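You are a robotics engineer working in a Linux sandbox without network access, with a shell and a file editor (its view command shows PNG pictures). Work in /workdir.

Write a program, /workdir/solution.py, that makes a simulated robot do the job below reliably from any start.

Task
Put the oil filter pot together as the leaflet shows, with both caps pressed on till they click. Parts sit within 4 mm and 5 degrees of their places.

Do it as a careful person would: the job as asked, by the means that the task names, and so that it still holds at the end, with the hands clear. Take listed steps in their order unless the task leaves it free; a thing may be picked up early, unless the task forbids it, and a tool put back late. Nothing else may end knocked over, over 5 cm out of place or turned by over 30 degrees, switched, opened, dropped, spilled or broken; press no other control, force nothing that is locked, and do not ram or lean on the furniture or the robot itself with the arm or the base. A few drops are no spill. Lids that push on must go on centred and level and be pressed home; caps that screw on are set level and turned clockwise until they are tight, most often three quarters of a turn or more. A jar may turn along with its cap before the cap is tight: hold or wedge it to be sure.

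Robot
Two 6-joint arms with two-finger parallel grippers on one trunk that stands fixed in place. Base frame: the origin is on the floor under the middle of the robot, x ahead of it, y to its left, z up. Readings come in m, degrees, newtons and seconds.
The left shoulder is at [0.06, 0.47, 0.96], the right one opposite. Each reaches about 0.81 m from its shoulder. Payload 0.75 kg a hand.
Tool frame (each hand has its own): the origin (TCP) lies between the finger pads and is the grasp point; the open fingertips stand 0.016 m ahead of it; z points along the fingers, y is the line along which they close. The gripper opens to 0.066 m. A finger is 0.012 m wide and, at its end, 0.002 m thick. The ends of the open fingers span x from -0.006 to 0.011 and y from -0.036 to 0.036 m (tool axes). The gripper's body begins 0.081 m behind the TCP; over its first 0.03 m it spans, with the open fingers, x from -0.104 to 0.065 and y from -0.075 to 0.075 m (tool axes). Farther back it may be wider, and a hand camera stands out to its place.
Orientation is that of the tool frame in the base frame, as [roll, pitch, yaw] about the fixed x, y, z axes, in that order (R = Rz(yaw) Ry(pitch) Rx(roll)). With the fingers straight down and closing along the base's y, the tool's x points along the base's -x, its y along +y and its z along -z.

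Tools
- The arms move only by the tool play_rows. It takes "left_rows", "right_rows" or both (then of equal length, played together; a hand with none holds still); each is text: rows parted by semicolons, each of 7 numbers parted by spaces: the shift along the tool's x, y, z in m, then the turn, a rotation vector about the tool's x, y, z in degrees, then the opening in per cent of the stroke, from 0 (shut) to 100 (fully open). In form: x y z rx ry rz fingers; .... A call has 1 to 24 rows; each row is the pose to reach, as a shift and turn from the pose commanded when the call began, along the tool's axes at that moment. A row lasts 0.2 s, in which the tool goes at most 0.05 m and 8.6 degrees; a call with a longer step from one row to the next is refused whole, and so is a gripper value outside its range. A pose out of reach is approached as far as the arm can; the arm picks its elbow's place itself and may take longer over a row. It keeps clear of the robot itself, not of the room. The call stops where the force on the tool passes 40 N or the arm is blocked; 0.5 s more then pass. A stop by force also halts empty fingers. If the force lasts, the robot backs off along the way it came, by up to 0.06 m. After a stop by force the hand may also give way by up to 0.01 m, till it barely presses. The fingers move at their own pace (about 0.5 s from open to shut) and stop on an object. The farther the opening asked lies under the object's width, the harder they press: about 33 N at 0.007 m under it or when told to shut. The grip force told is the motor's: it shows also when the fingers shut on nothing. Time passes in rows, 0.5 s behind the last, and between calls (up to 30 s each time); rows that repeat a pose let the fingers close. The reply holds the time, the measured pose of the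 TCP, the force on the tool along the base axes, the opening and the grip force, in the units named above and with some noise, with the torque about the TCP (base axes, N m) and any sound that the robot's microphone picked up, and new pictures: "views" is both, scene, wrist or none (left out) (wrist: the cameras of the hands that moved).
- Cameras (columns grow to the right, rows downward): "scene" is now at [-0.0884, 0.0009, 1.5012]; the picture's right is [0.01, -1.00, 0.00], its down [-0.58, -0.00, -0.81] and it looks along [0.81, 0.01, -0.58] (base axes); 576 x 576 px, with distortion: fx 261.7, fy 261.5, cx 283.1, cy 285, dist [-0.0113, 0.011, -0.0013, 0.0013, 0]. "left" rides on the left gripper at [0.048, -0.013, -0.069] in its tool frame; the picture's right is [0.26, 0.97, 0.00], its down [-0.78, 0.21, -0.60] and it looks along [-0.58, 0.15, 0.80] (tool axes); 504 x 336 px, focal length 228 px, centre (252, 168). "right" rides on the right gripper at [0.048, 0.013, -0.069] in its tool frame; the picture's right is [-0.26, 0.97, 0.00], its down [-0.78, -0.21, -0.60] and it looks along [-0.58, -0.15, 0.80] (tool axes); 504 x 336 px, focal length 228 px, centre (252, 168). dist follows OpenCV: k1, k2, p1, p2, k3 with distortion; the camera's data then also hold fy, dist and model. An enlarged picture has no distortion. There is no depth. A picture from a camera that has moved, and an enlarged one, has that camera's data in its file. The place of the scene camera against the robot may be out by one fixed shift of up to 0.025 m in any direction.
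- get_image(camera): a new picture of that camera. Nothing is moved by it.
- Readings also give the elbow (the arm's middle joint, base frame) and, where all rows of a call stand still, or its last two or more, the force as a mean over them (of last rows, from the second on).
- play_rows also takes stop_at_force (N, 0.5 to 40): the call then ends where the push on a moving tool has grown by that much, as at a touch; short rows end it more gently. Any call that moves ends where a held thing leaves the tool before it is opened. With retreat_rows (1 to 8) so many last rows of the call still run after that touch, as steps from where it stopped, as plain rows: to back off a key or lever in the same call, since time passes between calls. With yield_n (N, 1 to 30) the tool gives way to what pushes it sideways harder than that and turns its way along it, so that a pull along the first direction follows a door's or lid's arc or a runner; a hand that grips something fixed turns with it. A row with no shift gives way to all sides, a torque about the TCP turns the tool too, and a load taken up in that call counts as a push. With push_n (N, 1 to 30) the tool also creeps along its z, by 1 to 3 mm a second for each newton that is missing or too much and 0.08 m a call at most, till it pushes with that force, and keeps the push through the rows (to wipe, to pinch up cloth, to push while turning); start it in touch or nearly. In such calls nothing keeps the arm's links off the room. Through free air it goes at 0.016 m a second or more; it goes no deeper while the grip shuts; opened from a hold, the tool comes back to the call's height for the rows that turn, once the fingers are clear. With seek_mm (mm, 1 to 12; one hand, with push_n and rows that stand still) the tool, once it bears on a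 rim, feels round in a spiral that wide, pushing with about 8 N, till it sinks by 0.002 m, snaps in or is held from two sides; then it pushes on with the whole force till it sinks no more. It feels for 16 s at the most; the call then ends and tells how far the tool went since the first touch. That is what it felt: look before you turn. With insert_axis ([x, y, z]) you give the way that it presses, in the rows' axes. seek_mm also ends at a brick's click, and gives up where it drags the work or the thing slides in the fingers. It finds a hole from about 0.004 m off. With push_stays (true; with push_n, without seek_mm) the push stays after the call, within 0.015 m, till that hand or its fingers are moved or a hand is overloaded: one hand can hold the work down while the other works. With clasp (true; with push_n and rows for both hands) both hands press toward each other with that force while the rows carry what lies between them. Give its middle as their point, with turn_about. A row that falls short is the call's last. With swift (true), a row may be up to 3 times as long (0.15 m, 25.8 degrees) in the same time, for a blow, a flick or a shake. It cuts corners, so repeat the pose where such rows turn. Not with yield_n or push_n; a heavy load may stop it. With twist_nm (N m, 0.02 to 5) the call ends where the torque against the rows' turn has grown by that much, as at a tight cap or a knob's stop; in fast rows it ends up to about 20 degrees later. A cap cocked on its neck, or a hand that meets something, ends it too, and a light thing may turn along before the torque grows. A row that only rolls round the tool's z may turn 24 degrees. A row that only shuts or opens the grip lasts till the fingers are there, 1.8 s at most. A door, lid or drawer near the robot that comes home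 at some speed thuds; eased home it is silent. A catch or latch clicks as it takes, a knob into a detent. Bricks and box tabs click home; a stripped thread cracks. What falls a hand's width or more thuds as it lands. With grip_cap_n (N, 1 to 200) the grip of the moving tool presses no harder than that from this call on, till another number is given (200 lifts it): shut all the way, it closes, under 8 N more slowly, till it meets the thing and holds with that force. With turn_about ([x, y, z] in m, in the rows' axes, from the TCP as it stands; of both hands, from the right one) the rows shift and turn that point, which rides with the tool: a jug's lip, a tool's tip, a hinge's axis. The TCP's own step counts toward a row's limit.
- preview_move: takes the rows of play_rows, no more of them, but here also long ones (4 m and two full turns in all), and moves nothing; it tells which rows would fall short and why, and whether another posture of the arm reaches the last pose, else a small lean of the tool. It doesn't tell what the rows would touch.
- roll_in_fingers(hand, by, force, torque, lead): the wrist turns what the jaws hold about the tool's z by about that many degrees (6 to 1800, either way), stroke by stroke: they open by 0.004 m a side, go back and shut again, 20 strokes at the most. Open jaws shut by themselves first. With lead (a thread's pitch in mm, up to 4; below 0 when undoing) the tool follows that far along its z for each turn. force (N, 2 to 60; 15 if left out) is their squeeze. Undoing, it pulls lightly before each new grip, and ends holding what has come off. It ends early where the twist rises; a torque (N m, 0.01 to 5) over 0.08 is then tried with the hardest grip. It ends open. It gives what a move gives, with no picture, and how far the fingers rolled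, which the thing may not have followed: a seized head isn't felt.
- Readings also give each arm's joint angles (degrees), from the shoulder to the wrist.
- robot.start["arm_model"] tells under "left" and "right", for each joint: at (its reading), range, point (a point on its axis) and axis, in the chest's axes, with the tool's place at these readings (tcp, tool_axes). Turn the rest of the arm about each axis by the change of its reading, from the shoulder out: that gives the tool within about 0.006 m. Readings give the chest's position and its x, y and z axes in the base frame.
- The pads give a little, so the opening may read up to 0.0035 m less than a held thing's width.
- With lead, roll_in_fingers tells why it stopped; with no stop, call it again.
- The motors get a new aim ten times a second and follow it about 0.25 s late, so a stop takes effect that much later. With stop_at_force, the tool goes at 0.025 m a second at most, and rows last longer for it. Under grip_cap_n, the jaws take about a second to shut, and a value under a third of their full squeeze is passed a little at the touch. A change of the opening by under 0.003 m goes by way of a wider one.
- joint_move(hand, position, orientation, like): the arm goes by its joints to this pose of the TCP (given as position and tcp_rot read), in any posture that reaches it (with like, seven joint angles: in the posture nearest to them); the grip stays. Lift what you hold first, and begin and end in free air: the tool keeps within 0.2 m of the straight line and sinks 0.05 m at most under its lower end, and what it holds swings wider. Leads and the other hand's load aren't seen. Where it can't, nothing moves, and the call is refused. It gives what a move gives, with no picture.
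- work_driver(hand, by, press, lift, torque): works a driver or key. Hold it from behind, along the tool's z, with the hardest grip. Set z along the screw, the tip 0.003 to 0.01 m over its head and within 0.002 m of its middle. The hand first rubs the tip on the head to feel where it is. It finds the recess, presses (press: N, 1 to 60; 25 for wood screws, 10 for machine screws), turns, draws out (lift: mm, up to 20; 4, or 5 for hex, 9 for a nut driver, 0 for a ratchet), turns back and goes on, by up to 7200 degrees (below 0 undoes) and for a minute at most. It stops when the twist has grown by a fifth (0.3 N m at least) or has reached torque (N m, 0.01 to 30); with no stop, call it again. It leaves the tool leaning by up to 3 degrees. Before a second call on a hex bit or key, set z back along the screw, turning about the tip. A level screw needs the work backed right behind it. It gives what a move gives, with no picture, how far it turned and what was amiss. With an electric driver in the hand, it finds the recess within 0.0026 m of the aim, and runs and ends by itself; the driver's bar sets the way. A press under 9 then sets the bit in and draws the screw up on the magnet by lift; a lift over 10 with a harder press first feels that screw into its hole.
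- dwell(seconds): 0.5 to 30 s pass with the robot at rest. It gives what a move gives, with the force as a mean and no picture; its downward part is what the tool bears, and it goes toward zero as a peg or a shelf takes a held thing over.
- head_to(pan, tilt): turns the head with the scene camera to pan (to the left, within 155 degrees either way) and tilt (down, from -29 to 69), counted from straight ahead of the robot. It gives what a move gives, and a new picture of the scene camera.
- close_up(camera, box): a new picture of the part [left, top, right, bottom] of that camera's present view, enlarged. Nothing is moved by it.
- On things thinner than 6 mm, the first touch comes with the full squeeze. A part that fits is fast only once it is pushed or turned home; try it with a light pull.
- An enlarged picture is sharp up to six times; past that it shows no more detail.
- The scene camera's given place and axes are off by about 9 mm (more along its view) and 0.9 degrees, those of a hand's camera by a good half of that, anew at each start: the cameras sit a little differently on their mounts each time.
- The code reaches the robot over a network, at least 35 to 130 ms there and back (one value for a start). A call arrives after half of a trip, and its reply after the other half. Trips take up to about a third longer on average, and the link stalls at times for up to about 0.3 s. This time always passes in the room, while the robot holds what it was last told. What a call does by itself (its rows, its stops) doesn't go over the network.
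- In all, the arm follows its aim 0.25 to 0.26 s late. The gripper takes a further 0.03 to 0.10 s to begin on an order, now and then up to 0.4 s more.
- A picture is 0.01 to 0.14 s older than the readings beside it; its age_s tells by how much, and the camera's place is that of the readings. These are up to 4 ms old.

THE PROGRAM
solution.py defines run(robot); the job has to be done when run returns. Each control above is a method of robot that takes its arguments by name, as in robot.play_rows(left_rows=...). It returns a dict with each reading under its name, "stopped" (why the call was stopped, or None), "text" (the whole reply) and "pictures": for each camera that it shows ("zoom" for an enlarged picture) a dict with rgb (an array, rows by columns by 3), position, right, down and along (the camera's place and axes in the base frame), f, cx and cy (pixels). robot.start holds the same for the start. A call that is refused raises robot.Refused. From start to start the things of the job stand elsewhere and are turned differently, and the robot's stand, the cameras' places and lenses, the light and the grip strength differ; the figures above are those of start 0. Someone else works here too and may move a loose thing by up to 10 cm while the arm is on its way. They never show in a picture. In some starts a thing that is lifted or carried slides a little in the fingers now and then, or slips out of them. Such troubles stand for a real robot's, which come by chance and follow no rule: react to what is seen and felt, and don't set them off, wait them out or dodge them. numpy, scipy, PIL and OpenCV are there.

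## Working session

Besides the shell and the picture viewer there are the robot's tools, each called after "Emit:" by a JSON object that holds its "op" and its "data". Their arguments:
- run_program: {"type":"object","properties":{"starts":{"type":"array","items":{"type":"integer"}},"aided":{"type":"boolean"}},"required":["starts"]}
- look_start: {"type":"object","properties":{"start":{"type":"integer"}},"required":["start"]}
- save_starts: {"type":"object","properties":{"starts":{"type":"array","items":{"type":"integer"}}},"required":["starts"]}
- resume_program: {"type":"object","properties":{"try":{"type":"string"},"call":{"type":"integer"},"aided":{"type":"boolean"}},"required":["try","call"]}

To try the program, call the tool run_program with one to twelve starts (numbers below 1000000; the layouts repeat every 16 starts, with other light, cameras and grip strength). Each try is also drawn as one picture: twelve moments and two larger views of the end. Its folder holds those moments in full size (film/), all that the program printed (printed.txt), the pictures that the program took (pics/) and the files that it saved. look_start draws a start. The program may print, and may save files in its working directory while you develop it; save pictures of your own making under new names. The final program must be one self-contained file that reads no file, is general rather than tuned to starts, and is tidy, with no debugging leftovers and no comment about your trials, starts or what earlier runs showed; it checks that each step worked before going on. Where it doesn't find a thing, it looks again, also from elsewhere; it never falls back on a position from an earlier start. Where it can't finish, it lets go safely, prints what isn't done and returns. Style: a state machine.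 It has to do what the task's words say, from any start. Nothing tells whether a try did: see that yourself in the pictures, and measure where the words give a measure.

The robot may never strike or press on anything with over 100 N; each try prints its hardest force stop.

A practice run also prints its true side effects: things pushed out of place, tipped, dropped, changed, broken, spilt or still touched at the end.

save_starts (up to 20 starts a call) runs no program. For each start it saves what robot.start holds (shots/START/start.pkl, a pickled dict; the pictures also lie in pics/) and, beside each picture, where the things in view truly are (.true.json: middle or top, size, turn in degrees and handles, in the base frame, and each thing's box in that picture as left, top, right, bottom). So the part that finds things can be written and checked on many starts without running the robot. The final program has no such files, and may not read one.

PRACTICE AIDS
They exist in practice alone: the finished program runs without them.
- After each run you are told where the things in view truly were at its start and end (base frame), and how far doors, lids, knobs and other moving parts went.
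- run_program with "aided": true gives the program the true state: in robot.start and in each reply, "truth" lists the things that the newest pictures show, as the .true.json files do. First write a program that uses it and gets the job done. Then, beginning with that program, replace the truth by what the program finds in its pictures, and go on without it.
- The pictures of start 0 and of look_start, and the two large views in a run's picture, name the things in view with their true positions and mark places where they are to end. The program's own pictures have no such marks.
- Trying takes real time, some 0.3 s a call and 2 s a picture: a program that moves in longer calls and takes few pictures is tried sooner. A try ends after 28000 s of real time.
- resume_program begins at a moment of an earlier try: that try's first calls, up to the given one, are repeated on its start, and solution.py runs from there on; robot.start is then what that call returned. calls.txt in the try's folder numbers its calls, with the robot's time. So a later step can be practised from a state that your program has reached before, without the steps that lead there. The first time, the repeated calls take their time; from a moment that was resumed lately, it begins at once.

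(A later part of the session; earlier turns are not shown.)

```bash
cd /workdir && ls && wc -l src/*.py && cat src/10_geometry.py src/20_shapes.py
```

```text
dev
mont.py
pics
runs
shots
solution.py
src
start0
tab.py
  112 src/10_geometry.py
  133 src/20_shapes.py
  175 src/30_vision.py
  116 src/40_arm.py
   48 src/45_hand.py
  130 src/50_finding.py
  148 src/55_scene.py
  862 total
from dataclasses import dataclass, field

import cv2
import numpy as np
from scipy.optimize import least_squares
from scipy.spatial.transform import Rotation

MM = 0.001
UP = np.array([0.0, 0.0, 1.0])
COUNTER_Z, BOARD_Z = 0.914, 0.926


# ---------------------------------------------------------------- geometry

def unit(v):
    return v / np.linalg.norm(v, axis=-1, keepdims=True)


def turn(vector):
    """Rotation matrix of a rotation vector in degrees."""
    return Rotation.from_rotvec(np.array(vector, float), degrees=True).as_matrix()


def turn_vector(matrix):
    return Rotation.from_matrix(matrix).as_rotvec(degrees=True)


def about_z(angle):
    c, s = np.cos(np.radians(angle)), np.sin(np.radians(angle))
    return np.array([[c, -s, 0], [s, c, 0], [0, 0, 1]])


def about_y(angle):
    c, s = np.cos(np.radians(angle)), np.sin(np.radians(angle))
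    return np.array([[c, 0, s], [0, 1, 0], [-s, 0, c]])


def turn_onto(a, b):
    """The smallest rotation that takes direction a to direction b."""
    axis = np.cross(a, b)
    sine = np.linalg.norm(axis)
    return turn(axis / sine * np.degrees(np.arctan2(sine, a @ b))) if sine > 1e-9 else np.eye(3)


def angle_between(a, b):
    return np.degrees(np.arctan2(np.linalg.norm(np.cross(a, b)), a @ b))


def bearing(v):
    return np.degrees(np.arctan2(v[1], v[0]))


def heading(angle):
    return about_z(angle)[:, 0]


def wrap(angle):
    return (angle + 180) % 360 - 180


def frame(position=(0, 0, 0), rotation=None):
    pose = np.eye(4)
    pose[:3, 3] = position
    if rotation is not None:
        pose[:3, :3] = rotation
    return pose


def inverse(pose):
    return frame(-pose[:3, :3].T @ pose[:3, 3], pose[:3, :3].T)


def apply(pose, points):
    return np.asarray(points) @ pose[:3, :3].T + pose[:3, 3]


def shifted(pose, shift):
    return frame(pose[:3, 3] + shift, pose[:3, :3])


def raised(pose, height):
    return shifted(pose, UP * height)


def blend(a, b, share):
    """The pose that lies the given share of the way from a to b."""
    rotation = turn(share * turn_vector(b[:3, :3] @ a[:3, :3].T)) @ a[:3, :3]
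    return frame(a[:3, 3] + share * (b[:3, 3] - a[:3, 3]), rotation)


def separation(a, b):
    """Distance and angle between two poses."""
    return np.linalg.norm(a[:3, 3] - b[:3, 3]), np.linalg.norm(turn_vector(a[:3, :3] @ b[:3, :3].T))


def span(limit, step):
    count = int(round(limit / step))
    return np.arange(-count, count + 1) * step


def lattice(*axes):
    return np.stack(np.meshgrid(*axes, indexing='ij'), -1).reshape(-1, len(axes))


def sample_line(a, b, count):
    """Points along a line, with its direction at each."""
    a, b = np.asarray(a, float), np.asarray(b, float)
    return a + (np.arange(count)[:, None] + 0.5) / count * (b - a), np.tile(unit(b - a), (count, 1))


def join(pieces):
    return tuple(np.concatenate(column) for column in zip(*pieces))


# ---------------------------------------------------------------- shapes of the parts and of the hands

class Shape:
    """A turned body, given in mm from the middle of its foot.

    profile is its section as (radius, height), rims are its circular edges, walls its upright cylinder faces as
    (radius, bottom, top), and tubes what sticks out of it as (from, to, radius).
    """

    CELL, BORDER = 0.5 * MM, 0.06

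    def __init__(self, profile, rims, walls=(), tubes=()):
        profile = np.array(profile) * MM
        self.radius, self.height = profile.max(0)
        self.rims = np.array(rims) * MM
        self.tubes = [(np.array(a) * MM, np.array(b) * MM, r * MM) for a, b, r in tubes]
        self.sides = [(UP * low * MM, UP * high * MM, r * MM) for r, low, high in walls] + self.tubes
        self.extent = max([self.radius] + [np.hypot(*b[:2]) + r for _, b, r in self.tubes])
        cells = (np.array([self.height + 2 * self.BORDER, self.radius + self.BORDER]) / self.CELL).astype(int)
        solid = np.zeros(cells, np.uint8)
        cv2.fillPoly(solid, [np.rint((profile + [0, self.BORDER]) / self.CELL).astype(np.int32)], 1)
        outside, inside = (cv2.distanceTransform(m, cv2.DIST_L2, 5) for m in (1 - solid, solid))
        self.depths = (outside - np.maximum(inside - 1, 0)) * self.CELL

    def distance(self, points):
        """Signed distance of points in the body's frame from its surface, true up to BORDER."""
        rows, columns = self.depths.shape
        row = np.clip(np.rint((points[..., 2] + self.BORDER) / self.CELL), 0, rows - 1).astype(int)
        column = np.clip(np.rint(np.hypot(points[..., 0], points[..., 1]) / self.CELL), 0, columns - 1).astype(int)
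        distance = self.depths[row, column]
        for a, b, radius in self.tubes:
            share = np.clip((points - a) @ (b - a) / ((b - a) @ (b - a)), 0, 1)
            distance = np.minimum(distance, np.linalg.norm(points - a - share[..., None] * (b - a), axis=-1) - radius)
        return distance

    def blocks(self, points, eye, slack):
        """Which points the body hides from an eye, all in the body's frame."""
        rays, ball = unit(eye - points), np.hypot(self.extent, self.height / 2)
        to_middle = UP * self.height / 2 - points
        nearest = (to_middle * rays).sum(1)
        near = (to_middle ** 2).sum(1) - nearest ** 2 < ball ** 2
        steps = np.clip(nearest[near, None] + span(ball, 1.2 * MM), 0, np.linalg.norm(eye - points[near], axis=1)[:, None])
        blocked = np.zeros(len(points), bool)
        blocked[near] = (self.distance(points[near, None] + steps[..., None] * rays[near, None]) < slack).any(1)
        return blocked

    def edges(self, eye, spacing):
        """Points on the rims and on the outlines of the round faces as seen from an eye, with their directions."""
        pieces = []
        for radius, height in self.rims:
            angles = np.linspace(0, 2 * np.pi, int(np.clip(2 * np.pi * radius / spacing, 12, 100)), endpoint=False)
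            c, s = np.cos(angles), np.sin(angles)
            pieces.append((np.column_stack([radius * c, radius * s, height + 0 * c]), np.column_stack([-s, c, 0 * c])))
        points, tangents = join(pieces + side_lines(self.sides, eye, spacing))
        free = ~self.blocks(points, eye, -0.4 * MM)
        return points[free], tangents[free]


def side_lines(cylinders, eye, spacing):
    """Points and directions along the straight outlines of cylinders, as seen from an eye."""
    pieces = [(np.zeros((0, 3)), np.zeros((0, 3)))]
    for a, b, radius in cylinders:
        axis = unit(b - a)
        toward = eye - a - (eye - a) @ axis * axis
        cosine = radius / np.linalg.norm(toward)
        count = int(min(np.linalg.norm(np.cross(b - a, unit(eye - a))) / spacing, 15))
        for side in (1, -1) if cosine < 0.9 and count else ():
            out = radius * (cosine * unit(toward) + side * np.sqrt(1 - cosine ** 2) * np.cross(axis, unit(toward)))
            pieces.append(sample_line(a + out, b + out, count))
    return pieces


def ring(height, radius=27.0):
    return Shape([(7.5, 0), (27, 0), (27, height), (7.5, height)], [(radius, height), (radius, 0), (7.5, height)],
                 [(radius, 0, height)])


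def cap(radius, height):
    return Shape([(0, 0), (radius, 0), (radius, height), (0, height)], [(radius, height - 0.5), (radius, 0.5)],
                 [(radius, 0, height)])


SPOUT_OUT, SPOUT_TOP = 105, 116
POT_BODY = ([(0, 0), (62, 0), (65.5, 3), (65.5, 124.5), (62.2, 124.5), (62.2, 3), (0, 3)],
            [(62.2, 124.5), (66, 124), (65, 2.5)], [(65.5, 6, 118)])
SHAPES = {
    'pot': Shape(*POT_BODY, [((66, 0, 22), (SPOUT_OUT, 0, 55), 7), ((SPOUT_OUT, 0, 55), (SPOUT_OUT, 0, SPOUT_TOP - 6), 7),
                             ((-66, 0, 30), (-104, 0, 35), 6.6), ((-108.5, 0, 40), (-108.5, 0, 93), 6.6),
                             ((-66, 0, 101), (-102, 0, 101), 6.6)]),
    'bowl': Shape([(0, 0), (53, 0), (60.5, 34), (60.5, 69), (69, 69), (69, 72), (58.1, 72), (58.1, 34), (51, 4), (6, 4),
                   (6, 46), (4, 52.3), (0, 52.3)], [(69, 72), (58.1, 72), (51, 4), (4, 52.3)], [(6, 8, 42)]),
    'support disc': ring(9),
    'felt ring': ring(10),
    'cartridge': ring(18, 26.5),
    'clamp cap': cap(17, 14),
    'strainer': Shape([(0, 0), (53, 0), (56.5, 13.5), (69, 13.5), (69, 16.5), (53.8, 16.5), (51, 2), (6.7, 2), (6.7, 30),
                       (0, 30)], [(69, 16.5), (53.8, 16.5), (10.9, 2)], [(6.7, 5, 27)]),
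    'lid': Shape([(0, 0), (52, 0), (52, 7.1), (69, 7.1), (69, 10.2), (53.8, 10.2), (32.7, 28.5), (8, 28.5), (8, 38),
                  (14.7, 38), (14.7, 51), (0, 51)], [(69, 10.2), (53.8, 10.2), (14.3, 49.5)], [(14.7, 39, 49)]),
    'spout cap': cap(11.5, 18),
}
# The shapes without what depends on their turn.
BODIES = {**SHAPES, 'pot': Shape(*POT_BODY)}

# A finger's sections in the tool frame: z, least and most x, and how far its two faces lie outside the opening.
FINGER = np.array([(16, -2, 8, 0, 2.5), (-20, -14, 15.5, 3, 16), (-36, -19, 19, 4, 24), (-46, -25, 27, 6, 27),
                   (-56, -28, 26, 7, 27), (-81, -20, 12, 8, 28)]) * MM
# The boxes of the hand's body: rail, camera, housing and wrist.
HAND_BOXES = np.array([[(-30, 35), (-75, 75), (-112, -81)], [(36, 65), (-27, 27), (-88, -58)],
                       [(-104, -45), (-25, 25), (-145, -81)], [(-40, 40), (-40, 40), (-230, -112)]]) * MM
PINCH_X, TIP_Z = 2.8 * MM, 16 * MM


def finger_pieces(gap):
    """The fingers as convex bodies, each given by its corners."""
    pieces = []
    for side in (1, -1):
        sections = [lattice((x0, x1), side * (gap / 2 + np.array([t0, t1])), [z]) for z, x0, x1, t0, t1 in FINGER]
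        pieces += [np.vstack(pair) for pair in zip(sections, sections[1:])]
    return pieces


def finger_outline(gap):
    """The straight edges by which the hand's camera sees the fingertips."""
    pieces = []
    for side in (1, -1):
        near, far, inner, corner, outer = np.array(
            [(7.7, 0, 16), (-2, 0, 16), (-14.8, 3.6, -20), (7.7, 2.3, 16), (15.3, 17.6, -20)]) * MM + [0, gap / 2, 0]
        flip = np.array([1, side, 1])
        pieces += [sample_line(a * flip, b * flip, n) for a, b, n in ((near, far, 8), (far, inner, 20), (corner, outer, 20))]
    return join(pieces)
```

```bash
cd /workdir && cat src/30_vision.py src/40_arm.py src/45_hand.py
```

```text
# ---------------------------------------------------------------- pictures

def camera_pose(picture):
    u, _, vt = np.linalg.svd(np.column_stack([picture['right'], picture['down'], picture['along']]))
    return frame(picture['position'], u @ vt)


class Lens:
    """A pinhole camera at some pose."""

    def __init__(self, focal, centre, size, pose):
        self.focal, self.centre, self.size, self.pose = focal, np.array(centre), np.array(size), pose

    @property
    def eye(self):
        return self.pose[:3, 3]

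    def local(self, points):
        return (points - self.eye) @ self.pose[:3, :3]

    def project(self, points):
        p = self.local(points)
        return self.centre + self.focal * p[..., :2] / np.maximum(p[..., 2:], 1e-3)

    def pixel_size(self, point):
        return max(self.local(point)[2], 0.03) / self.focal

    def frames(self, pixels, border=3):
        return ((pixels > border) & (pixels < self.size - 1 - border)).all(-1)


class View(Lens):
    """A hand's picture, with its colour gradients and a mask of what the robot hides."""

    BINS = 12

    def __init__(self, picture, pose, hand, joints):
        self.rgb, self.hand, self.joints = picture['rgb'], hand, joints
        super().__init__(picture['f'], (picture['cx'] - 0.5, picture['cy'] - 0.5), self.rgb.shape[1::-1], pose)
        tone = cv2.GaussianBlur(np.sqrt(self.rgb.astype(np.float32) / 255 + 0.02), (0, 0), 1.1)
        self.gx = cv2.Sobel(tone, cv2.CV_32F, 1, 0, scale=1 / 8)
        self.gy = cv2.Sobel(tone, cv2.CV_32F, 0, 1, scale=1 / 8)
        self.grain = max(0.002, float(np.percentile(np.sqrt((self.gx ** 2 + self.gy ** 2).sum(2))[::3, ::3], 35)))
        self.hidden = np.zeros(self.rgb.shape[:2], np.uint8)
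        self._maps = {}

    @property
    def tool(self):
        return self.pose @ inverse(self.hand.mount)

    def normals(self, points, tangents):
        pixels = self.project(points)
        along = unit(self.project(points + 1e-4 * tangents) - pixels + 1e-12)
        return pixels, np.stack([along[..., 1], -along[..., 0]], -1)

    def index(self, pixels):
        pixels = np.clip(np.rint(pixels), 0, self.size - 1).astype(np.int32)
        return pixels[..., 1], pixels[..., 0]

    def shows(self, pixels):
        return self.frames(pixels) & (self.hidden[self.index(pixels)] == 0)

    def colours(self, points):
        pixels = self.project(points)
        return self.rgb[self.index(pixels[self.shows(pixels)])].astype(float)

    def hide(self, corners, margin=3):
        """Mask the convex body with these corners."""
        corners = corners[self.local(corners)[:, 2] > 0.004]
        if len(corners) > 2:
            hull = cv2.convexHull(np.clip(self.project(corners), -20000, 20000).astype(np.int32))
            cv2.fillConvexPoly(self.hidden, hull, 1)
            cv2.polylines(self.hidden, [hull], True, 1, 2 * margin + 1)

    def strength(self, slope):
        """How surely a gradient of this size is an edge, from 0 to 1."""
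        excess = np.maximum(slope - 2 * self.grain, 0)
        return excess / (excess + 2 * self.grain)

    def edge_maps(self, slack):
        """For each direction, a map of the edges that lie within some pixels."""
        if slack not in self._maps:
            xx, yy, xy = (self.gx ** 2).sum(2), (self.gy ** 2).sum(2), (self.gx * self.gy).sum(2)
            direction, slope = 0.5 * np.arctan2(2 * xy, xx - yy), np.sqrt(xx + yy)
            u, v = np.meshgrid(*(np.arange(n, dtype=np.float32) for n in self.size))
            du, dv = np.cos(direction), np.sin(direction)
            crest = np.ones(slope.shape, bool)
            for side in (1, -1):
                crest &= slope >= cv2.remap(slope, u + side * du, v + side * dv, cv2.INTER_LINEAR)
            sure = self.strength(slope) * crest * (self.hidden == 0)
            sure[:2] = sure[-2:] = sure[:, :2] = sure[:, -2:] = 0
            maps = []
            for k in range(self.BINS):
                agree = np.clip((np.cos(2 * (direction - k * np.pi / self.BINS)) - 0.7) / 0.2, 0, 1)
                near = cv2.dilate((sure * agree).astype(np.float32), np.ones((2 * slack + 1,) * 2, np.uint8))
                near = cv2.GaussianBlur(near, (0, 0), 0.4 + 0.4 * slack)
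                maps.append(near - 0.7 * cv2.blur(near, (8 * slack + 9,) * 2))
            self._maps[slack] = np.stack(maps)
        return self._maps[slack]

    def edge_scores(self, points, tangents, shifts, slack):
        """How well an outline lies on edges after each of the shifts."""
        maps = self.edge_maps(slack)
        normals = self.normals(points + shifts.mean(0), tangents)[1]
        bins = np.rint(np.arctan2(normals[:, 1], normals[:, 0]) / np.pi * self.BINS).astype(int) % self.BINS
        offsets = (bins * maps[0].size).astype(np.int32)
        points, scores = self.local(points).astype(np.float32), []
        for chunk in np.array_split((shifts @ self.pose[:3, :3]).astype(np.float32), len(shifts) // 500 + 1):
            scale = np.float32(self.focal) / np.maximum(points[:, 2] + chunk[:, 2:], np.float32(1e-3))
            u, v = (np.clip((points[:, k] + chunk[:, k, None]) * scale + np.float32(self.centre[k] + 0.5),
                            0, float(self.size[k] - 1)).astype(np.int32) for k in (0, 1))
            scores.append(maps.take(offsets + v * int(self.size[0]) + u).mean(1))
        return np.concatenate(scores)

    def nearest_edges(self, pixels, normals, reach):
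        """Offset along each normal to the likeliest edge, and how sure that edge is."""
        steps = span(reach, 0.5)
        grid = (pixels[:, None] + steps[:, None] * normals[:, None]).astype(np.float32)
        gx, gy = (cv2.remap(g, grid[..., 0], grid[..., 1], cv2.INTER_CUBIC) for g in (self.gx, self.gy))
        nx, ny = normals[:, None, :1], normals[:, None, 1:]
        across = np.linalg.norm(gx * nx + gy * ny, axis=2)
        along = np.linalg.norm(gy * nx - gx * ny, axis=2)[:, 1:-1]
        before, middle, after = across[:, :-2], across[:, 1:-1], across[:, 2:]
        sure = self.strength(middle) * ((middle > before) & (middle >= after) & (middle > 2 * along))
        best = (np.arange(len(pixels)), (sure * np.exp(-2 * (steps[1:-1] / reach) ** 2)).argmax(1))
        bend = np.minimum(before[best] - 2 * middle[best] + after[best], -1e-9)
        return steps[1:-1][best[1]] + np.clip(0.25 * (before[best] - after[best]) / bend, -0.25, 0.25), sure[best]


@dataclass
class Fit:
    pose: np.ndarray
    support: float = 0.0
    seen: float = 0.0
    covariance: np.ndarray = None


def fit_outline(view, outline, start, expected, spread, reaches):
    """Move a body until its outline lies on the picture's edges.

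    outline(pose) gives the visible edge points and their directions in the body's frame, and the share of the
    whole outline that they make up. spread is how far the pose may lie from the expected one (m, degrees).
    """
    pose, stiffness = start.copy(), np.diag(1 / np.asarray(spread, float) ** 2)
    for reach in reaches:
        points, tangents, seen = outline(pose)
        if len(points) < 12:
            return Fit(pose)
        pixels, normals = view.normals(apply(pose, points), tangents @ pose[:3, :3].T)
        offsets, sure = view.nearest_edges(pixels, normals, reach)
        targets = pixels + offsets[:, None] * normals
        for _ in range(4):
            world = apply(pose, points)
            local = view.local(world)
            errors = ((view.project(world) - targets) * normals).sum(1)
            slant = -(normals * local[:, :2]).sum(1) / local[:, 2]
            pull = (np.column_stack([normals, slant]) * view.focal / local[:, 2:]) @ view.pose[:3, :3].T
            jacobian = np.hstack([pull, np.radians(np.cross(world - pose[:3, 3], pull))])
            weights = sure / (1 + (errors / max(0.5, reach / 4)) ** 2) * min(1, 60 / len(points)) / 0.5 ** 2
            away = np.r_[pose[:3, 3] - expected[:3, 3], turn_vector(pose[:3, :3] @ expected[:3, :3].T)]
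            covariance = np.linalg.inv(jacobian.T @ (weights[:, None] * jacobian) + stiffness)
            step = -covariance @ (jacobian.T @ (weights * errors) + stiffness @ away)
            pose = frame(pose[:3, 3] + step[:3], turn(step[3:]) @ pose[:3, :3])
    return Fit(pose, float(np.mean(np.minimum(1.6 * sure, 1) * np.exp(-(errors / 1.2) ** 2))), seen, covariance)


def peaks(places, scores, count, apart):
    """The best-scoring places, no two of them close together."""
    chosen, left = [], np.argsort(-scores)[:20000]
    while len(left) and len(chosen) < count:
        chosen.append(left[0])
        left = left[np.linalg.norm(places[left] - places[left[0]], axis=1) > apart]
    return chosen


# ---------------------------------------------------------------- the arms

UPPER_ARM, FOREARM, WRIST_TO_TCP, CRANK = 0.3059, 0.3, 0.1997, 11.31
STROKE = 0.066
JOINT_LIMITS = np.array([(-172, -100, CRANK + 20, -172, 5, -172), (172, 68, 170, 172, 124, 172)])


def tool_rotation(azimuth, lean):
    """Fingers down, leaning toward the azimuth, with the camera on the opposite side."""
    return about_z(azimuth) @ about_y(180 - lean)


class Arm:
    """One arm. Poses are true ones: the errors of the joint readings and of the camera's mount are allowed for."""

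    def __init__(self, robot, side):
        self.robot, self.side = robot, side
        self.sign = -1 if side == 'left' else 1
        self.shoulder = np.array([0.06, -0.47 * self.sign, 0.96])
        self.reply = robot.start
        self.aim = self.reading
        self.given_mount = inverse(self.reading) @ camera_pose(robot.start['pictures'][side])
        self.mount = self.given_mount
        self.errors = np.zeros(9)
        self.opening = STROKE

    # -- kinematics

    def forward(self, joints):
        """The tool's pose and the elbow's place at these joint angles."""
        waist = about_z(self.sign * joints[0])
        elbow = self.shoulder + waist @ about_y(joints[1] + CRANK)[:, 2] * UPPER_ARM
        forearm = waist @ about_y(joints[1] + joints[2])
        tool = forearm @ about_z(self.sign * joints[3]) @ about_y(joints[4]) @ about_z(self.sign * joints[5])
        return frame(elbow + forearm[:, 2] * FOREARM + tool[:, 2] * WRIST_TO_TCP, tool), elbow

    def solve(self, pose):
        """Joint angles for a tool pose; out of reach, the elbow comes out straight."""
        wrist = pose[:3, 3] - WRIST_TO_TCP * pose[:3, 2] - self.shoulder
        span_ = min(np.linalg.norm(wrist), UPPER_ARM + FOREARM - 1e-6)
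        line = np.degrees(np.arctan2(np.hypot(*wrist[:2]), wrist[2]))
        upper, fore = (np.degrees(np.arccos(np.clip((a * a + span_ ** 2 - b * b) / (2 * a * span_), -1, 1)))
                       for a, b in ((UPPER_ARM, FOREARM), (FOREARM, UPPER_ARM)))
        m = (about_z(bearing(wrist)) @ about_y(line + fore)).T @ pose[:3, :3]
        return np.array([self.sign * bearing(wrist), line - upper - CRANK, upper + fore + CRANK,
                         self.sign * bearing(m[:2, 2]), np.degrees(np.arccos(np.clip(m[2, 2], -1, 1))),
                         self.sign * bearing((-m[2, 0], m[2, 1]))])

    def true_pose(self, joints, errors=None):
        errors = self.errors if errors is None else errors
        return shifted(self.forward(joints + errors[:6])[0], errors[6:])

    def joints_for(self, pose):
        """The joint readings at which the tool truly has this pose."""
        return self.solve(shifted(pose, -self.errors[6:])) - self.errors[:6]

    def leeway(self, pose):
        """How many degrees the joints stay inside their limits at this pose."""
        joints = self.joints_for(pose)
        stretch = joints[2] + min(self.errors[2], 0) - JOINT_LIMITS[0, 2]
        return min((joints - JOINT_LIMITS[0]).min(), (JOINT_LIMITS[1] - joints).min(), stretch)

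    # -- readings

    @property
    def reading(self):
        rotation = Rotation.from_euler('xyz', self.reply[f'{self.side}_tcp_rot'], degrees=True).as_matrix()
        return frame(self.reply[f'{self.side}_position'], rotation)

    @property
    def pose(self):
        return self.true_pose(self.solve(self.reading))

    @property
    def gap(self):
        return self.reply[f'{self.side}_finger_gap']

    # -- motion

    def send(self, control, **arguments):
        self.reply = getattr(self.robot, control)(**arguments)
        if self.reply['stopped']:
            self.aim = self.reading
        return self.reply

    def play(self, aims, **options):
        """Go through these aims, which are poses as the readings give them, one row each."""
        for first in range(0, len(aims), 24):
            base, rows = inverse(self.aim), []
            for self.aim in aims[first:first + 24]:
                step = base @ self.aim
                numbers = (*step[:3, 3], *turn_vector(step[:3, :3]), 100 * self.opening / STROKE)
                rows.append(' '.join(f'{n:.5f}' for n in numbers))
            if self.send('play_rows', **{f'{self.side}_rows': '; '.join(rows)}, **options)['stopped']:
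                break
        return self.reply['stopped']

    def swing(self, joints, pace=1.0):
        """Move all joints evenly to these readings."""
        start = self.solve(self.aim)
        shares = np.linspace(0, 1, 61)
        way = [self.forward(start + s * (joints - start))[0] for s in shares]
        rows = np.cumsum([0] + [max(d / 0.04, a / 7.5) / pace + 1e-6 for d, a in map(separation, way, way[1:])])
        shares = np.interp(np.linspace(0, rows[-1], int(rows[-1]) + 2)[1:], rows, shares)
        return self.play([self.forward(start + s * (joints - start))[0] for s in shares])

    def slide(self, aim, speed=0.1, **options):
        """Move the aim along a straight line."""
        distance, angle = separation(self.aim, aim)
        count = int(np.ceil(max(distance / (0.2 * speed), angle / 6, 1)))
        return self.play([blend(self.aim, aim, (k + 1) / count) for k in range(count)], **options)

    def aim_for(self, pose):
        return self.forward(self.joints_for(pose))[0]


class Hand(Arm):
    """An arm with its camera and gripper."""

    FOCAL, PICTURE = 227.5, np.array([504, 336])

    def camera_for(self, pose):
        """What the camera would take in, with the tool at this pose."""
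        return Lens(self.FOCAL, self.PICTURE / 2, self.PICTURE, pose @ self.mount)

    def look(self, points=None, margin=12):
        """A picture, enlarged to these points if there are any."""
        half = self.PICTURE / 2
        if points is not None:
            pixels = np.clip(self.camera_for(self.pose).project(points), 0, self.PICTURE)
            half = half * np.clip(((np.ptp(pixels, axis=0) / 2 + margin) / half).max(), 1 / 6, 1)
        if half[1] > 0.45 * self.PICTURE[1]:
            return self.view_of(self.robot.get_image(camera=self.side)['pictures'][self.side], self.gap)
        half = np.ceil(half[1] / 2) * np.array([3, 2])
        middle = np.rint(np.clip((pixels.min(0) + pixels.max(0)) / 2, half, self.PICTURE - half))
        box = [int(n) for n in (*(middle - half), *(middle + half))]
        return self.view_of(self.robot.close_up(camera=self.side, box=box)['pictures']['zoom'], self.gap)

    def view_of(self, picture, gap):
        joints = self.solve(camera_pose(picture) @ inverse(self.given_mount))
        view = View(picture, self.true_pose(joints) @ self.mount, self, joints)
        for piece in finger_pieces(gap):
            view.hide(apply(view.tool, piece))
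        return view

    def find_fingers(self, view, known):
        """Place the camera on the hand by where it sees the open fingertips. Tells whether it saw them."""
        points, tangents = finger_outline(STROKE)
        view.pose, view.hidden[:] = self.mount, 0
        start = np.eye(4)
        if not known:
            shifts = lattice(span(0.021, 0.0015), span(0.015, 0.0015), span(0.027, 0.0015))
            start = frame(shifts[view.edge_scores(points, tangents, shifts, 2).argmax()])

        def outline(pose):
            shown = view.shows(view.project(apply(pose, points)))
            return points[shown], tangents[shown], shown.mean()

        fit = fit_outline(view, outline, start, np.eye(4), [0.01] * 6, [5, 4, 3, 2, 2])
        if fit.support > 0.6:
            self.mount = inverse(fit.pose) @ self.mount
        return fit.support > 0.6
```

```bash
cd /workdir && cat src/50_finding.py src/55_scene.py; cat dev/mk.sh dev/devrun.py dev/lib.py
```

```text
# ---------------------------------------------------------------- finding things in pictures

BOARD_HALF = np.array([0.1, 0.47])
WORK_AREA = np.array([(0.22, -0.56), (0.74, 0.72)])
SIGHT = 0.5
LARGE = ('pot', 'bowl', 'strainer', 'lid')
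SMALL = ('support disc', 'felt ring', 'cartridge', 'clamp cap', 'spout cap')
# A circle on each part, as radius and height in mm, that shows its colour.
PAINT = {'pot': (67.5, 85), 'bowl': (63.5, 72.5), 'strainer': (61.5, 17), 'lid': (61.5, 11), 'support disc': (21.5, 9.5),
         'felt ring': (18, 10.5), 'cartridge': (17, 18.5), 'clamp cap': (10, 14.5), 'spout cap': (6, 18.5)}


def circle(radius, height, count):
    angles = np.linspace(0, 2 * np.pi, count, endpoint=False)
    return np.column_stack([radius * np.cos(angles), radius * np.sin(angles), np.full(count, height)])


def unhidden(view, points, others):
    """Which points show in the view, given the (shape, pose) of the things that may stand before them."""
    free = view.shows(view.project(points))
    for shape, pose in others:
        back = inverse(pose)
        free[free] = ~shape.blocks(apply(back, points[free]), apply(back, view.eye), 1.5 * MM)
    return free


def visible_outline(view, shape, others=()):
    def outline(pose):
        points, tangents = shape.edges(apply(inverse(pose), view.eye), 4 * view.pixel_size(pose[:3, 3]))
        free = unhidden(view, apply(pose, points), others)
        return points[free], tangents[free], free.mean() if len(free) else 0.0
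    return outline


def settle_on_edges(view, shape, start, expected, spread, others=(), reach=4):
    reaches = [r for r in (14, 10, 7, 5, 4, 3) if r <= reach] + [2, 2]
    return fit_outline(view, visible_outline(view, shape, others), start, expected, spread, reaches)


def paint_of(view, name, pose, others=()):
    """Median colour of a part's face, and how speckled it is; None where it doesn't show."""
    local = circle(*np.array(PAINT[name]) * MM, 72)
    points = apply(pose, local[~SHAPES[name].blocks(local, apply(inverse(pose), view.eye), -0.4 * MM)])
    colours = view.colours(points[unhidden(view, points, others)])
    if len(colours) < 8:
        return None
    low, high = np.percentile(colours.sum(1), (10, 80))
    return np.median(colours, 0) + 1, (high - low) / (high + 30)


def sweep(view, shape, feet, rotation, slack):
    """Score a shape's outline at each of these places. Gives the places that are in sight, and their scores."""
    tops = feet + rotation[:, 2] * shape.height
    feet = feet[view.frames(view.project(tops), -10) & (np.linalg.norm(tops - view.eye, axis=1) < SIGHT)]
    tiles = np.floor(feet[:, :2] / 0.07) @ [1000, 1]
    scores = np.zeros(len(feet))
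    for tile in np.unique(tiles):
        middle = feet[tiles == tile].mean(0)
        points, tangents = shape.edges(rotation.T @ (view.eye - middle), 3 * view.pixel_size(middle))
        keep = np.linspace(0, len(points) - 1, min(len(points), 56)).astype(int)
        scores[tiles == tile] = view.edge_scores(points[keep] @ rotation.T, tangents[keep] @ rotation.T,
                                                 feet[tiles == tile], slack)
    return feet, scores


def work_area(step, heights):
    return lattice(*[np.arange(low, high, step) for low, high in WORK_AREA.T], heights)


def is_red(colour):
    return colour[0] > 0.9 * (colour[1] + colour[2])


def rough_sightings(view, name):
    """Where a large part may stand in a view whose camera pose isn't calibrated yet."""
    shape = BODIES[name]
    feet, scores = sweep(view, shape, work_area(0.006, BOARD_Z + span(0.036, 0.012)), np.eye(3), 2)
    found = []
    for i in peaks(feet[:, :2], scores, 4, 0.02):
        if scores[i] < 0.2:
            break
        fit = settle_on_edges(view, shape, frame(feet[i]), frame(feet[i]), [0.02] * 3 + [6, 6, 1], reach=7)
        paint = paint_of(view, name, fit.pose) if fit.support > 0.55 and fit.seen > 0.5 else None
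        if paint and is_red(paint[0]) == (name in ('pot', 'lid')) and abs(fit.pose[2, 3] - BOARD_Z) < 0.04 \
                and angle_between(fit.pose[:3, 2], UP) < 11:
            found.append(Sighting(view, name, fit))
    return found


class Sighting:
    """A part as one picture shows it. It keeps its place before the camera when the arm is calibrated anew."""

    def __init__(self, view, name, fit):
        self.view, self.name, self.fit = view, name, fit
        self.before_camera = inverse(view.pose) @ fit.pose
        self.score = fit.support * np.sqrt(fit.seen)

    @property
    def pose(self):
        return self.view.pose @ self.before_camera


def calibrate(hands, stands):
    """Find the errors of the joint readings by which each part stands level on the board in all of its sightings.

    stands holds a list of sightings for each part. Gives the parts' places.
    """
    arm_noise = np.diag(np.array([1.5 * MM] * 3 + [0.5] * 2) ** 2)
    whiten = {s: np.linalg.cholesky(np.linalg.inv(s.fit.covariance[:5, :5] + arm_noise)).T for g in stands for s in g}
    spread = np.tile([2.5] * 6 + [4 * MM] * 3, len(hands))

    def misfits(x):
        errors = dict(zip(hands, (x[:len(spread)] * spread).reshape(-1, 9)))
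        rows = [x[:len(spread)]]
        for group, place in zip(stands, x[len(spread):].reshape(-1, 2)):
            for s in group:
                hand = s.view.hand
                pose = hand.true_pose(s.view.joints, errors[hand]) @ hand.mount @ s.before_camera
                off = whiten[s] @ np.r_[pose[:3, 3] - (*place, BOARD_Z), np.degrees([-pose[1, 2], pose[0, 2]])]
                rows.append(off / (1 + off @ off / 12) ** 0.25)
        return np.concatenate(rows)

    start = np.r_[np.concatenate([hand.errors for hand in hands]) / spread,
                  np.ravel([group[0].pose[:2, 3] for group in stands])]
    x = least_squares(misfits, start, x_scale='jac', max_nfev=15).x
    for hand, errors in zip(hands, (x[:len(spread)] * spread).reshape(-1, 9)):
        hand.errors = errors
    return [np.array([*place, BOARD_Z]) for place in x[len(spread):].reshape(-1, 2)]


# ---------------------------------------------------------------- the scene

class Scene:
    """What is known of the board and of the parts, and the means to find it out."""

    def __init__(self, hands):
        self.hands = hands
        self.poses = {}
        self.board = None

    def others(self, *names):
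        return [(SHAPES[name], pose) for name, pose in self.poses.items() if name not in names]

    def place(self, name):
        return self.poses[name][:3, 3]

    # -- the first survey

    def find_large(self, views):
        """Find the large parts, and calibrate the arms on them. Gives the names of those that weren't seen."""
        rough = [s for view in views for name in LARGE for s in rough_sightings(view, name)]
        stands = {}
        while rough:
            def company(seed):
                near = [s for s in rough if s.name == seed.name and level_distance(s.pose, seed.pose) < 0.06]
                return list({s.view: s for s in sorted(near, key=lambda s: s.score)}.values())[::-1]
            group = max(map(company, rough), key=lambda group: sum(s.score ** 3 for s in group))
            stands[group[0].name] = group
            rough = [s for s in rough if s.name not in stands and level_distance(s.pose, group[0].pose) > 0.1]
        for reach in (7, 4, None):
            stands = {name: group for name, group in stands.items() if group}
            places = calibrate(self.hands, list(stands.values()))
            self.poses = {name: frame(place) for name, place in zip(stands, places)}
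            for view in views:
                view.pose = view.hand.true_pose(view.joints) @ view.hand.mount
            if reach:
                stands = {name: self.sightings(views, name, reach) for name in stands}
        return [name for name in LARGE if name not in self.poses]

    def sightings(self, views, name, reach):
        found, pose = [], self.poses[name]
        others = [(BODIES[other], p) for other, p in self.poses.items() if other != name]
        for view in views:
            if np.linalg.norm(pose[:3, 3] - view.eye) < SIGHT + 0.05:
                fit = settle_on_edges(view, BODIES[name], pose, pose, [0.02] * 3 + [6, 6, 1], others, reach)
                if fit.support > 0.55 and fit.seen > 0.45:
                    found.append(Sighting(view, name, fit))
        return found

    def find_spout(self, views):
        """Turn the pot's model until spout and handle lie where the pictures show them."""
        shape, angles = SHAPES['pot'], np.arange(0, 360, 2)
        spout, handle = (sample_line(a, b, 8)[0] for a, b, _ in shape.tubes[1::2])
        scores = np.zeros(len(angles))
        for view in views:
            for k, angle in enumerate(angles if np.linalg.norm(self.place('pot') - view.eye) < SIGHT + 0.05 else ()):
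                pose = frame(self.place('pot'), about_z(angle))
                eye = apply(inverse(pose), view.eye)
                points, tangents = join(side_lines(shape.tubes, eye, 0.006))
                free = ~BODIES['pot'].blocks(points, eye, 0) & view.shows(view.project(apply(pose, points)))
                if free.any():
                    scores[k] += free.mean() * view.edge_scores(apply(pose, points[free]), tangents[free] @ pose[:3, :3].T,
                                                                np.zeros((1, 3)), 1)[0]
                for line, sign in ((spout, 1), (handle, -1)):
                    colours = view.colours(apply(pose, line[~BODIES['pot'].blocks(line, eye, 0)]))
                    scores[k] += 0.02 * sign * np.sum(is_red(colours.T))
        self.poses['pot'] = frame(self.place('pot'), about_z(angles[scores.argmax()]))
        return scores

    def find_board(self, views):
        """Lay the board's rectangle where it is brighter inside than just outside, on both sides."""
        cell, best = 0.0025, -np.inf
        across, along = span(0.25, cell), span(0.75, 4 * cell)
        wide, long, strip = int(2 * BOARD_HALF[0] / cell), int(2 * BOARD_HALF[1] / 4 / cell), 6
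        for yaw in span(3, 0.5):
            origin = frame((*self.place('pot')[:2], BOARD_Z), about_z(yaw))
            light = top_view(views, apply(origin, lattice(across, along, [0]))).reshape(len(across), -1)
            sides, ends = steps_in(light, strip), steps_in(light.T, 3).T
            sides = cv2.boxFilter(sides, -1, (long, 1), normalize=False)
            ends = cv2.boxFilter(ends, -1, (1, wide), normalize=False) / 4
            near, far = np.roll(sides, wide // 2, 0), -np.roll(sides, -wide // 2, 0)
            scores = near + far + 2 * np.minimum(near, far) + 2 * (np.roll(ends, long // 2, 1) - np.roll(ends, -long // 2, 1))
            scores[np.abs(across) > 0.1] = scores[:, np.abs(along) > 0.2] = -np.inf
            if scores.max() > best:
                i, j = np.unravel_index(scores.argmax(), scores.shape)
                best, self.board = scores.max(), origin @ frame((across[i], along[j], 0))

    # -- the small parts

    def resting_places(self, shape, step):
        """All the ways a part can lie, as (rotation, feet): flat on board or counter, or aslant on the board's edge."""
        feet = work_area(step, [BOARD_Z])
        out = (np.abs(apply(inverse(self.board), feet)[:, :2]) - BOARD_HALF).max(1)
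        ways = [(np.eye(3), np.vstack([feet[out < 0.006],
                                       feet[out > shape.radius - 0.008] - UP * (BOARD_Z - COUNTER_Z)]))]
        for side in (1, -1) if shape.radius < 0.05 else ():
            for tilt in (15, 20, 26, 33, 41):
                angle = np.radians(tilt)
                out = (BOARD_Z - COUNTER_Z) / np.tan(angle) - shape.radius * np.cos(angle)
                if -0.004 < out < shape.radius:
                    feet = lattice(side * (BOARD_HALF[0] + out + span(0.007, step)), span(BOARD_HALF[1], step),
                                   [COUNTER_Z - BOARD_Z + shape.radius * np.sin(angle)])
                    ways.append((self.board[:3, :3] @ about_y(side * tilt), apply(self.board, feet)))
        return ways

    def board_colour(self, view):
        points = apply(self.board, lattice(span(0.085, 0.017), span(0.45, 0.015), [0]))
        colours = view.colours(points[unhidden(view, points, self.others())])
        return np.median(colours, 0) + 1 if len(colours) > 30 else None

    def candidates(self, view, name, count=5):
        """Outline fits of a part anywhere in a view."""
        shape, others = SHAPES[name], self.others(name)
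        poses, scores = [], []
        for rotation, feet in self.resting_places(shape, 0.003):
            for other, pose in others:
                feet = feet[other.distance(apply(inverse(pose), feet + UP * 0.01)) > 0.5 * shape.radius]
            feet, score = sweep(view, shape, feet, rotation, 1)
            best = peaks(feet, score, count, shape.radius / 2)
            poses += [frame(feet[i], rotation) for i in best]
            scores += list(score[best])
        if not poses:
            return []
        best = peaks(np.array(poses)[:, :3, 3], np.array(scores), count, 0.003)
        return [settle_on_edges(view, shape, poses[i], poses[i], [0.004, 0.004, 0.002, 3, 3, 1], others, 3) for i in best]


def level_distance(a, b):
    return np.linalg.norm(a[:2, 3] - b[:2, 3])


def top_view(views, points):
    """The mean logarithm of the brightness with which the views show these points; nan where none does."""
    total, count = np.zeros(len(points)), np.zeros(len(points))
    for view in views:
        pixels = view.project(points)
        shown = view.shows(pixels) & (np.linalg.norm(points - view.eye, axis=1) < SIGHT + 0.1)
        total[shown] += np.log(view.rgb[view.index(pixels[shown])][:, 1] + 20.0)
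        count += shown
    return np.where(count > 0, total / np.maximum(count, 1), np.nan)


def steps_in(light, strip):
    """How much brighter the strip after each row is than the strip before it."""
    rise = sum(np.roll(light, -k, 0) - np.roll(light, k, 0) for k in range(1, strip + 1)) / strip
    return np.clip(np.nan_to_num(rise), -0.6, 0.6)
#!/bin/bash
cd /workdir; cat src/*.py "$@" dev/devrun.py > solution.py; python3 -c "import ast;ast.parse(open('solution.py').read())"


# ---- development wrapper (not part of the final program)
import pickle as _pickle
class Recorder:
    def __init__(s, robot):
        s._r = robot; s.start = robot.start; s.Refused = robot.Refused; s.log = []; s.truth = {}; s.tag = None
        s._note('start', {}, robot.start)
    def _note(s, name, kw, r):
        for t in r.get('truth') or []: s.truth[t['name']] = t
        r = dict(r); r['pictures'] = {c: {**{k: v for k, v in p.items() if k != 'rgb'}, 'png': cv2.imencode('.png', p['rgb'])[1]} for c, p in (r.get('pictures') or {}).items()}
        s.log.append(dict(name=name, kw=kw, r=r, tag=s.tag))
    def __getattr__(s, name):
        def call(**kw):
            r = getattr(s._r, name)(**kw); s._note(name, kw, r); return r
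        return call
    def save(s): _pickle.dump(s.log, open('log.pkl', 'wb'))
_run = run
def run(robot):
    rec = Recorder(robot)
    try: _run(rec)
    finally: rec.save()
import glob,pickle,sys,os,time
for f in sorted(glob.glob('/workdir/src/*.py')): exec(compile(open(f).read(),f,'exec'))
def load(run):
    d=glob.glob(f'/workdir/runs/{run}*')[0]
    L=pickle.load(open(d+'/log.pkl','rb'))
    for e in L:
        for p in (e['r'].get('pictures') or {}).values():
            if 'png' in p: p['rgb']=cv2.imdecode(p.pop('png'),1)
    return L
def sv(f,im): cv2.imwrite(f,im[...,::-1])
def dots(v,Xs,k=1,col=(0,255,0),im=None):
    if im is None: im=cv2.resize(v.rgb,None,fx=k,fy=k,interpolation=cv2.INTER_CUBIC)
    for X in Xs:
        for u in (v.project(X)+.5)*k-.5:
            if np.all(np.abs(u)<5000): cv2.circle(im,(int(u[0]*16),int(u[1]*16)),10,col,-1,cv2.LINE_AA,4)
    return im
def tile(ims,cols,w=None):
    if w: ims=[cv2.resize(i,(w,int(i.shape[0]*w/i.shape[1])),interpolation=cv2.INTER_AREA) for i in ims]
    H=max(i.shape[0] for i in ims); W=max(i.shape[1] for i in ims)
    M=np.zeros((H*((len(ims)+cols-1)//cols),W*cols,3),np.uint8)
    for k,i in enumerate(ims): M[(k//cols)*H:(k//cols)*H+i.shape[0],(k%cols)*W:(k%cols)*W+i.shape[1]]=i
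    return M
np.set_printoptions(suppress=True,linewidth=200,legacy='1.25')
```

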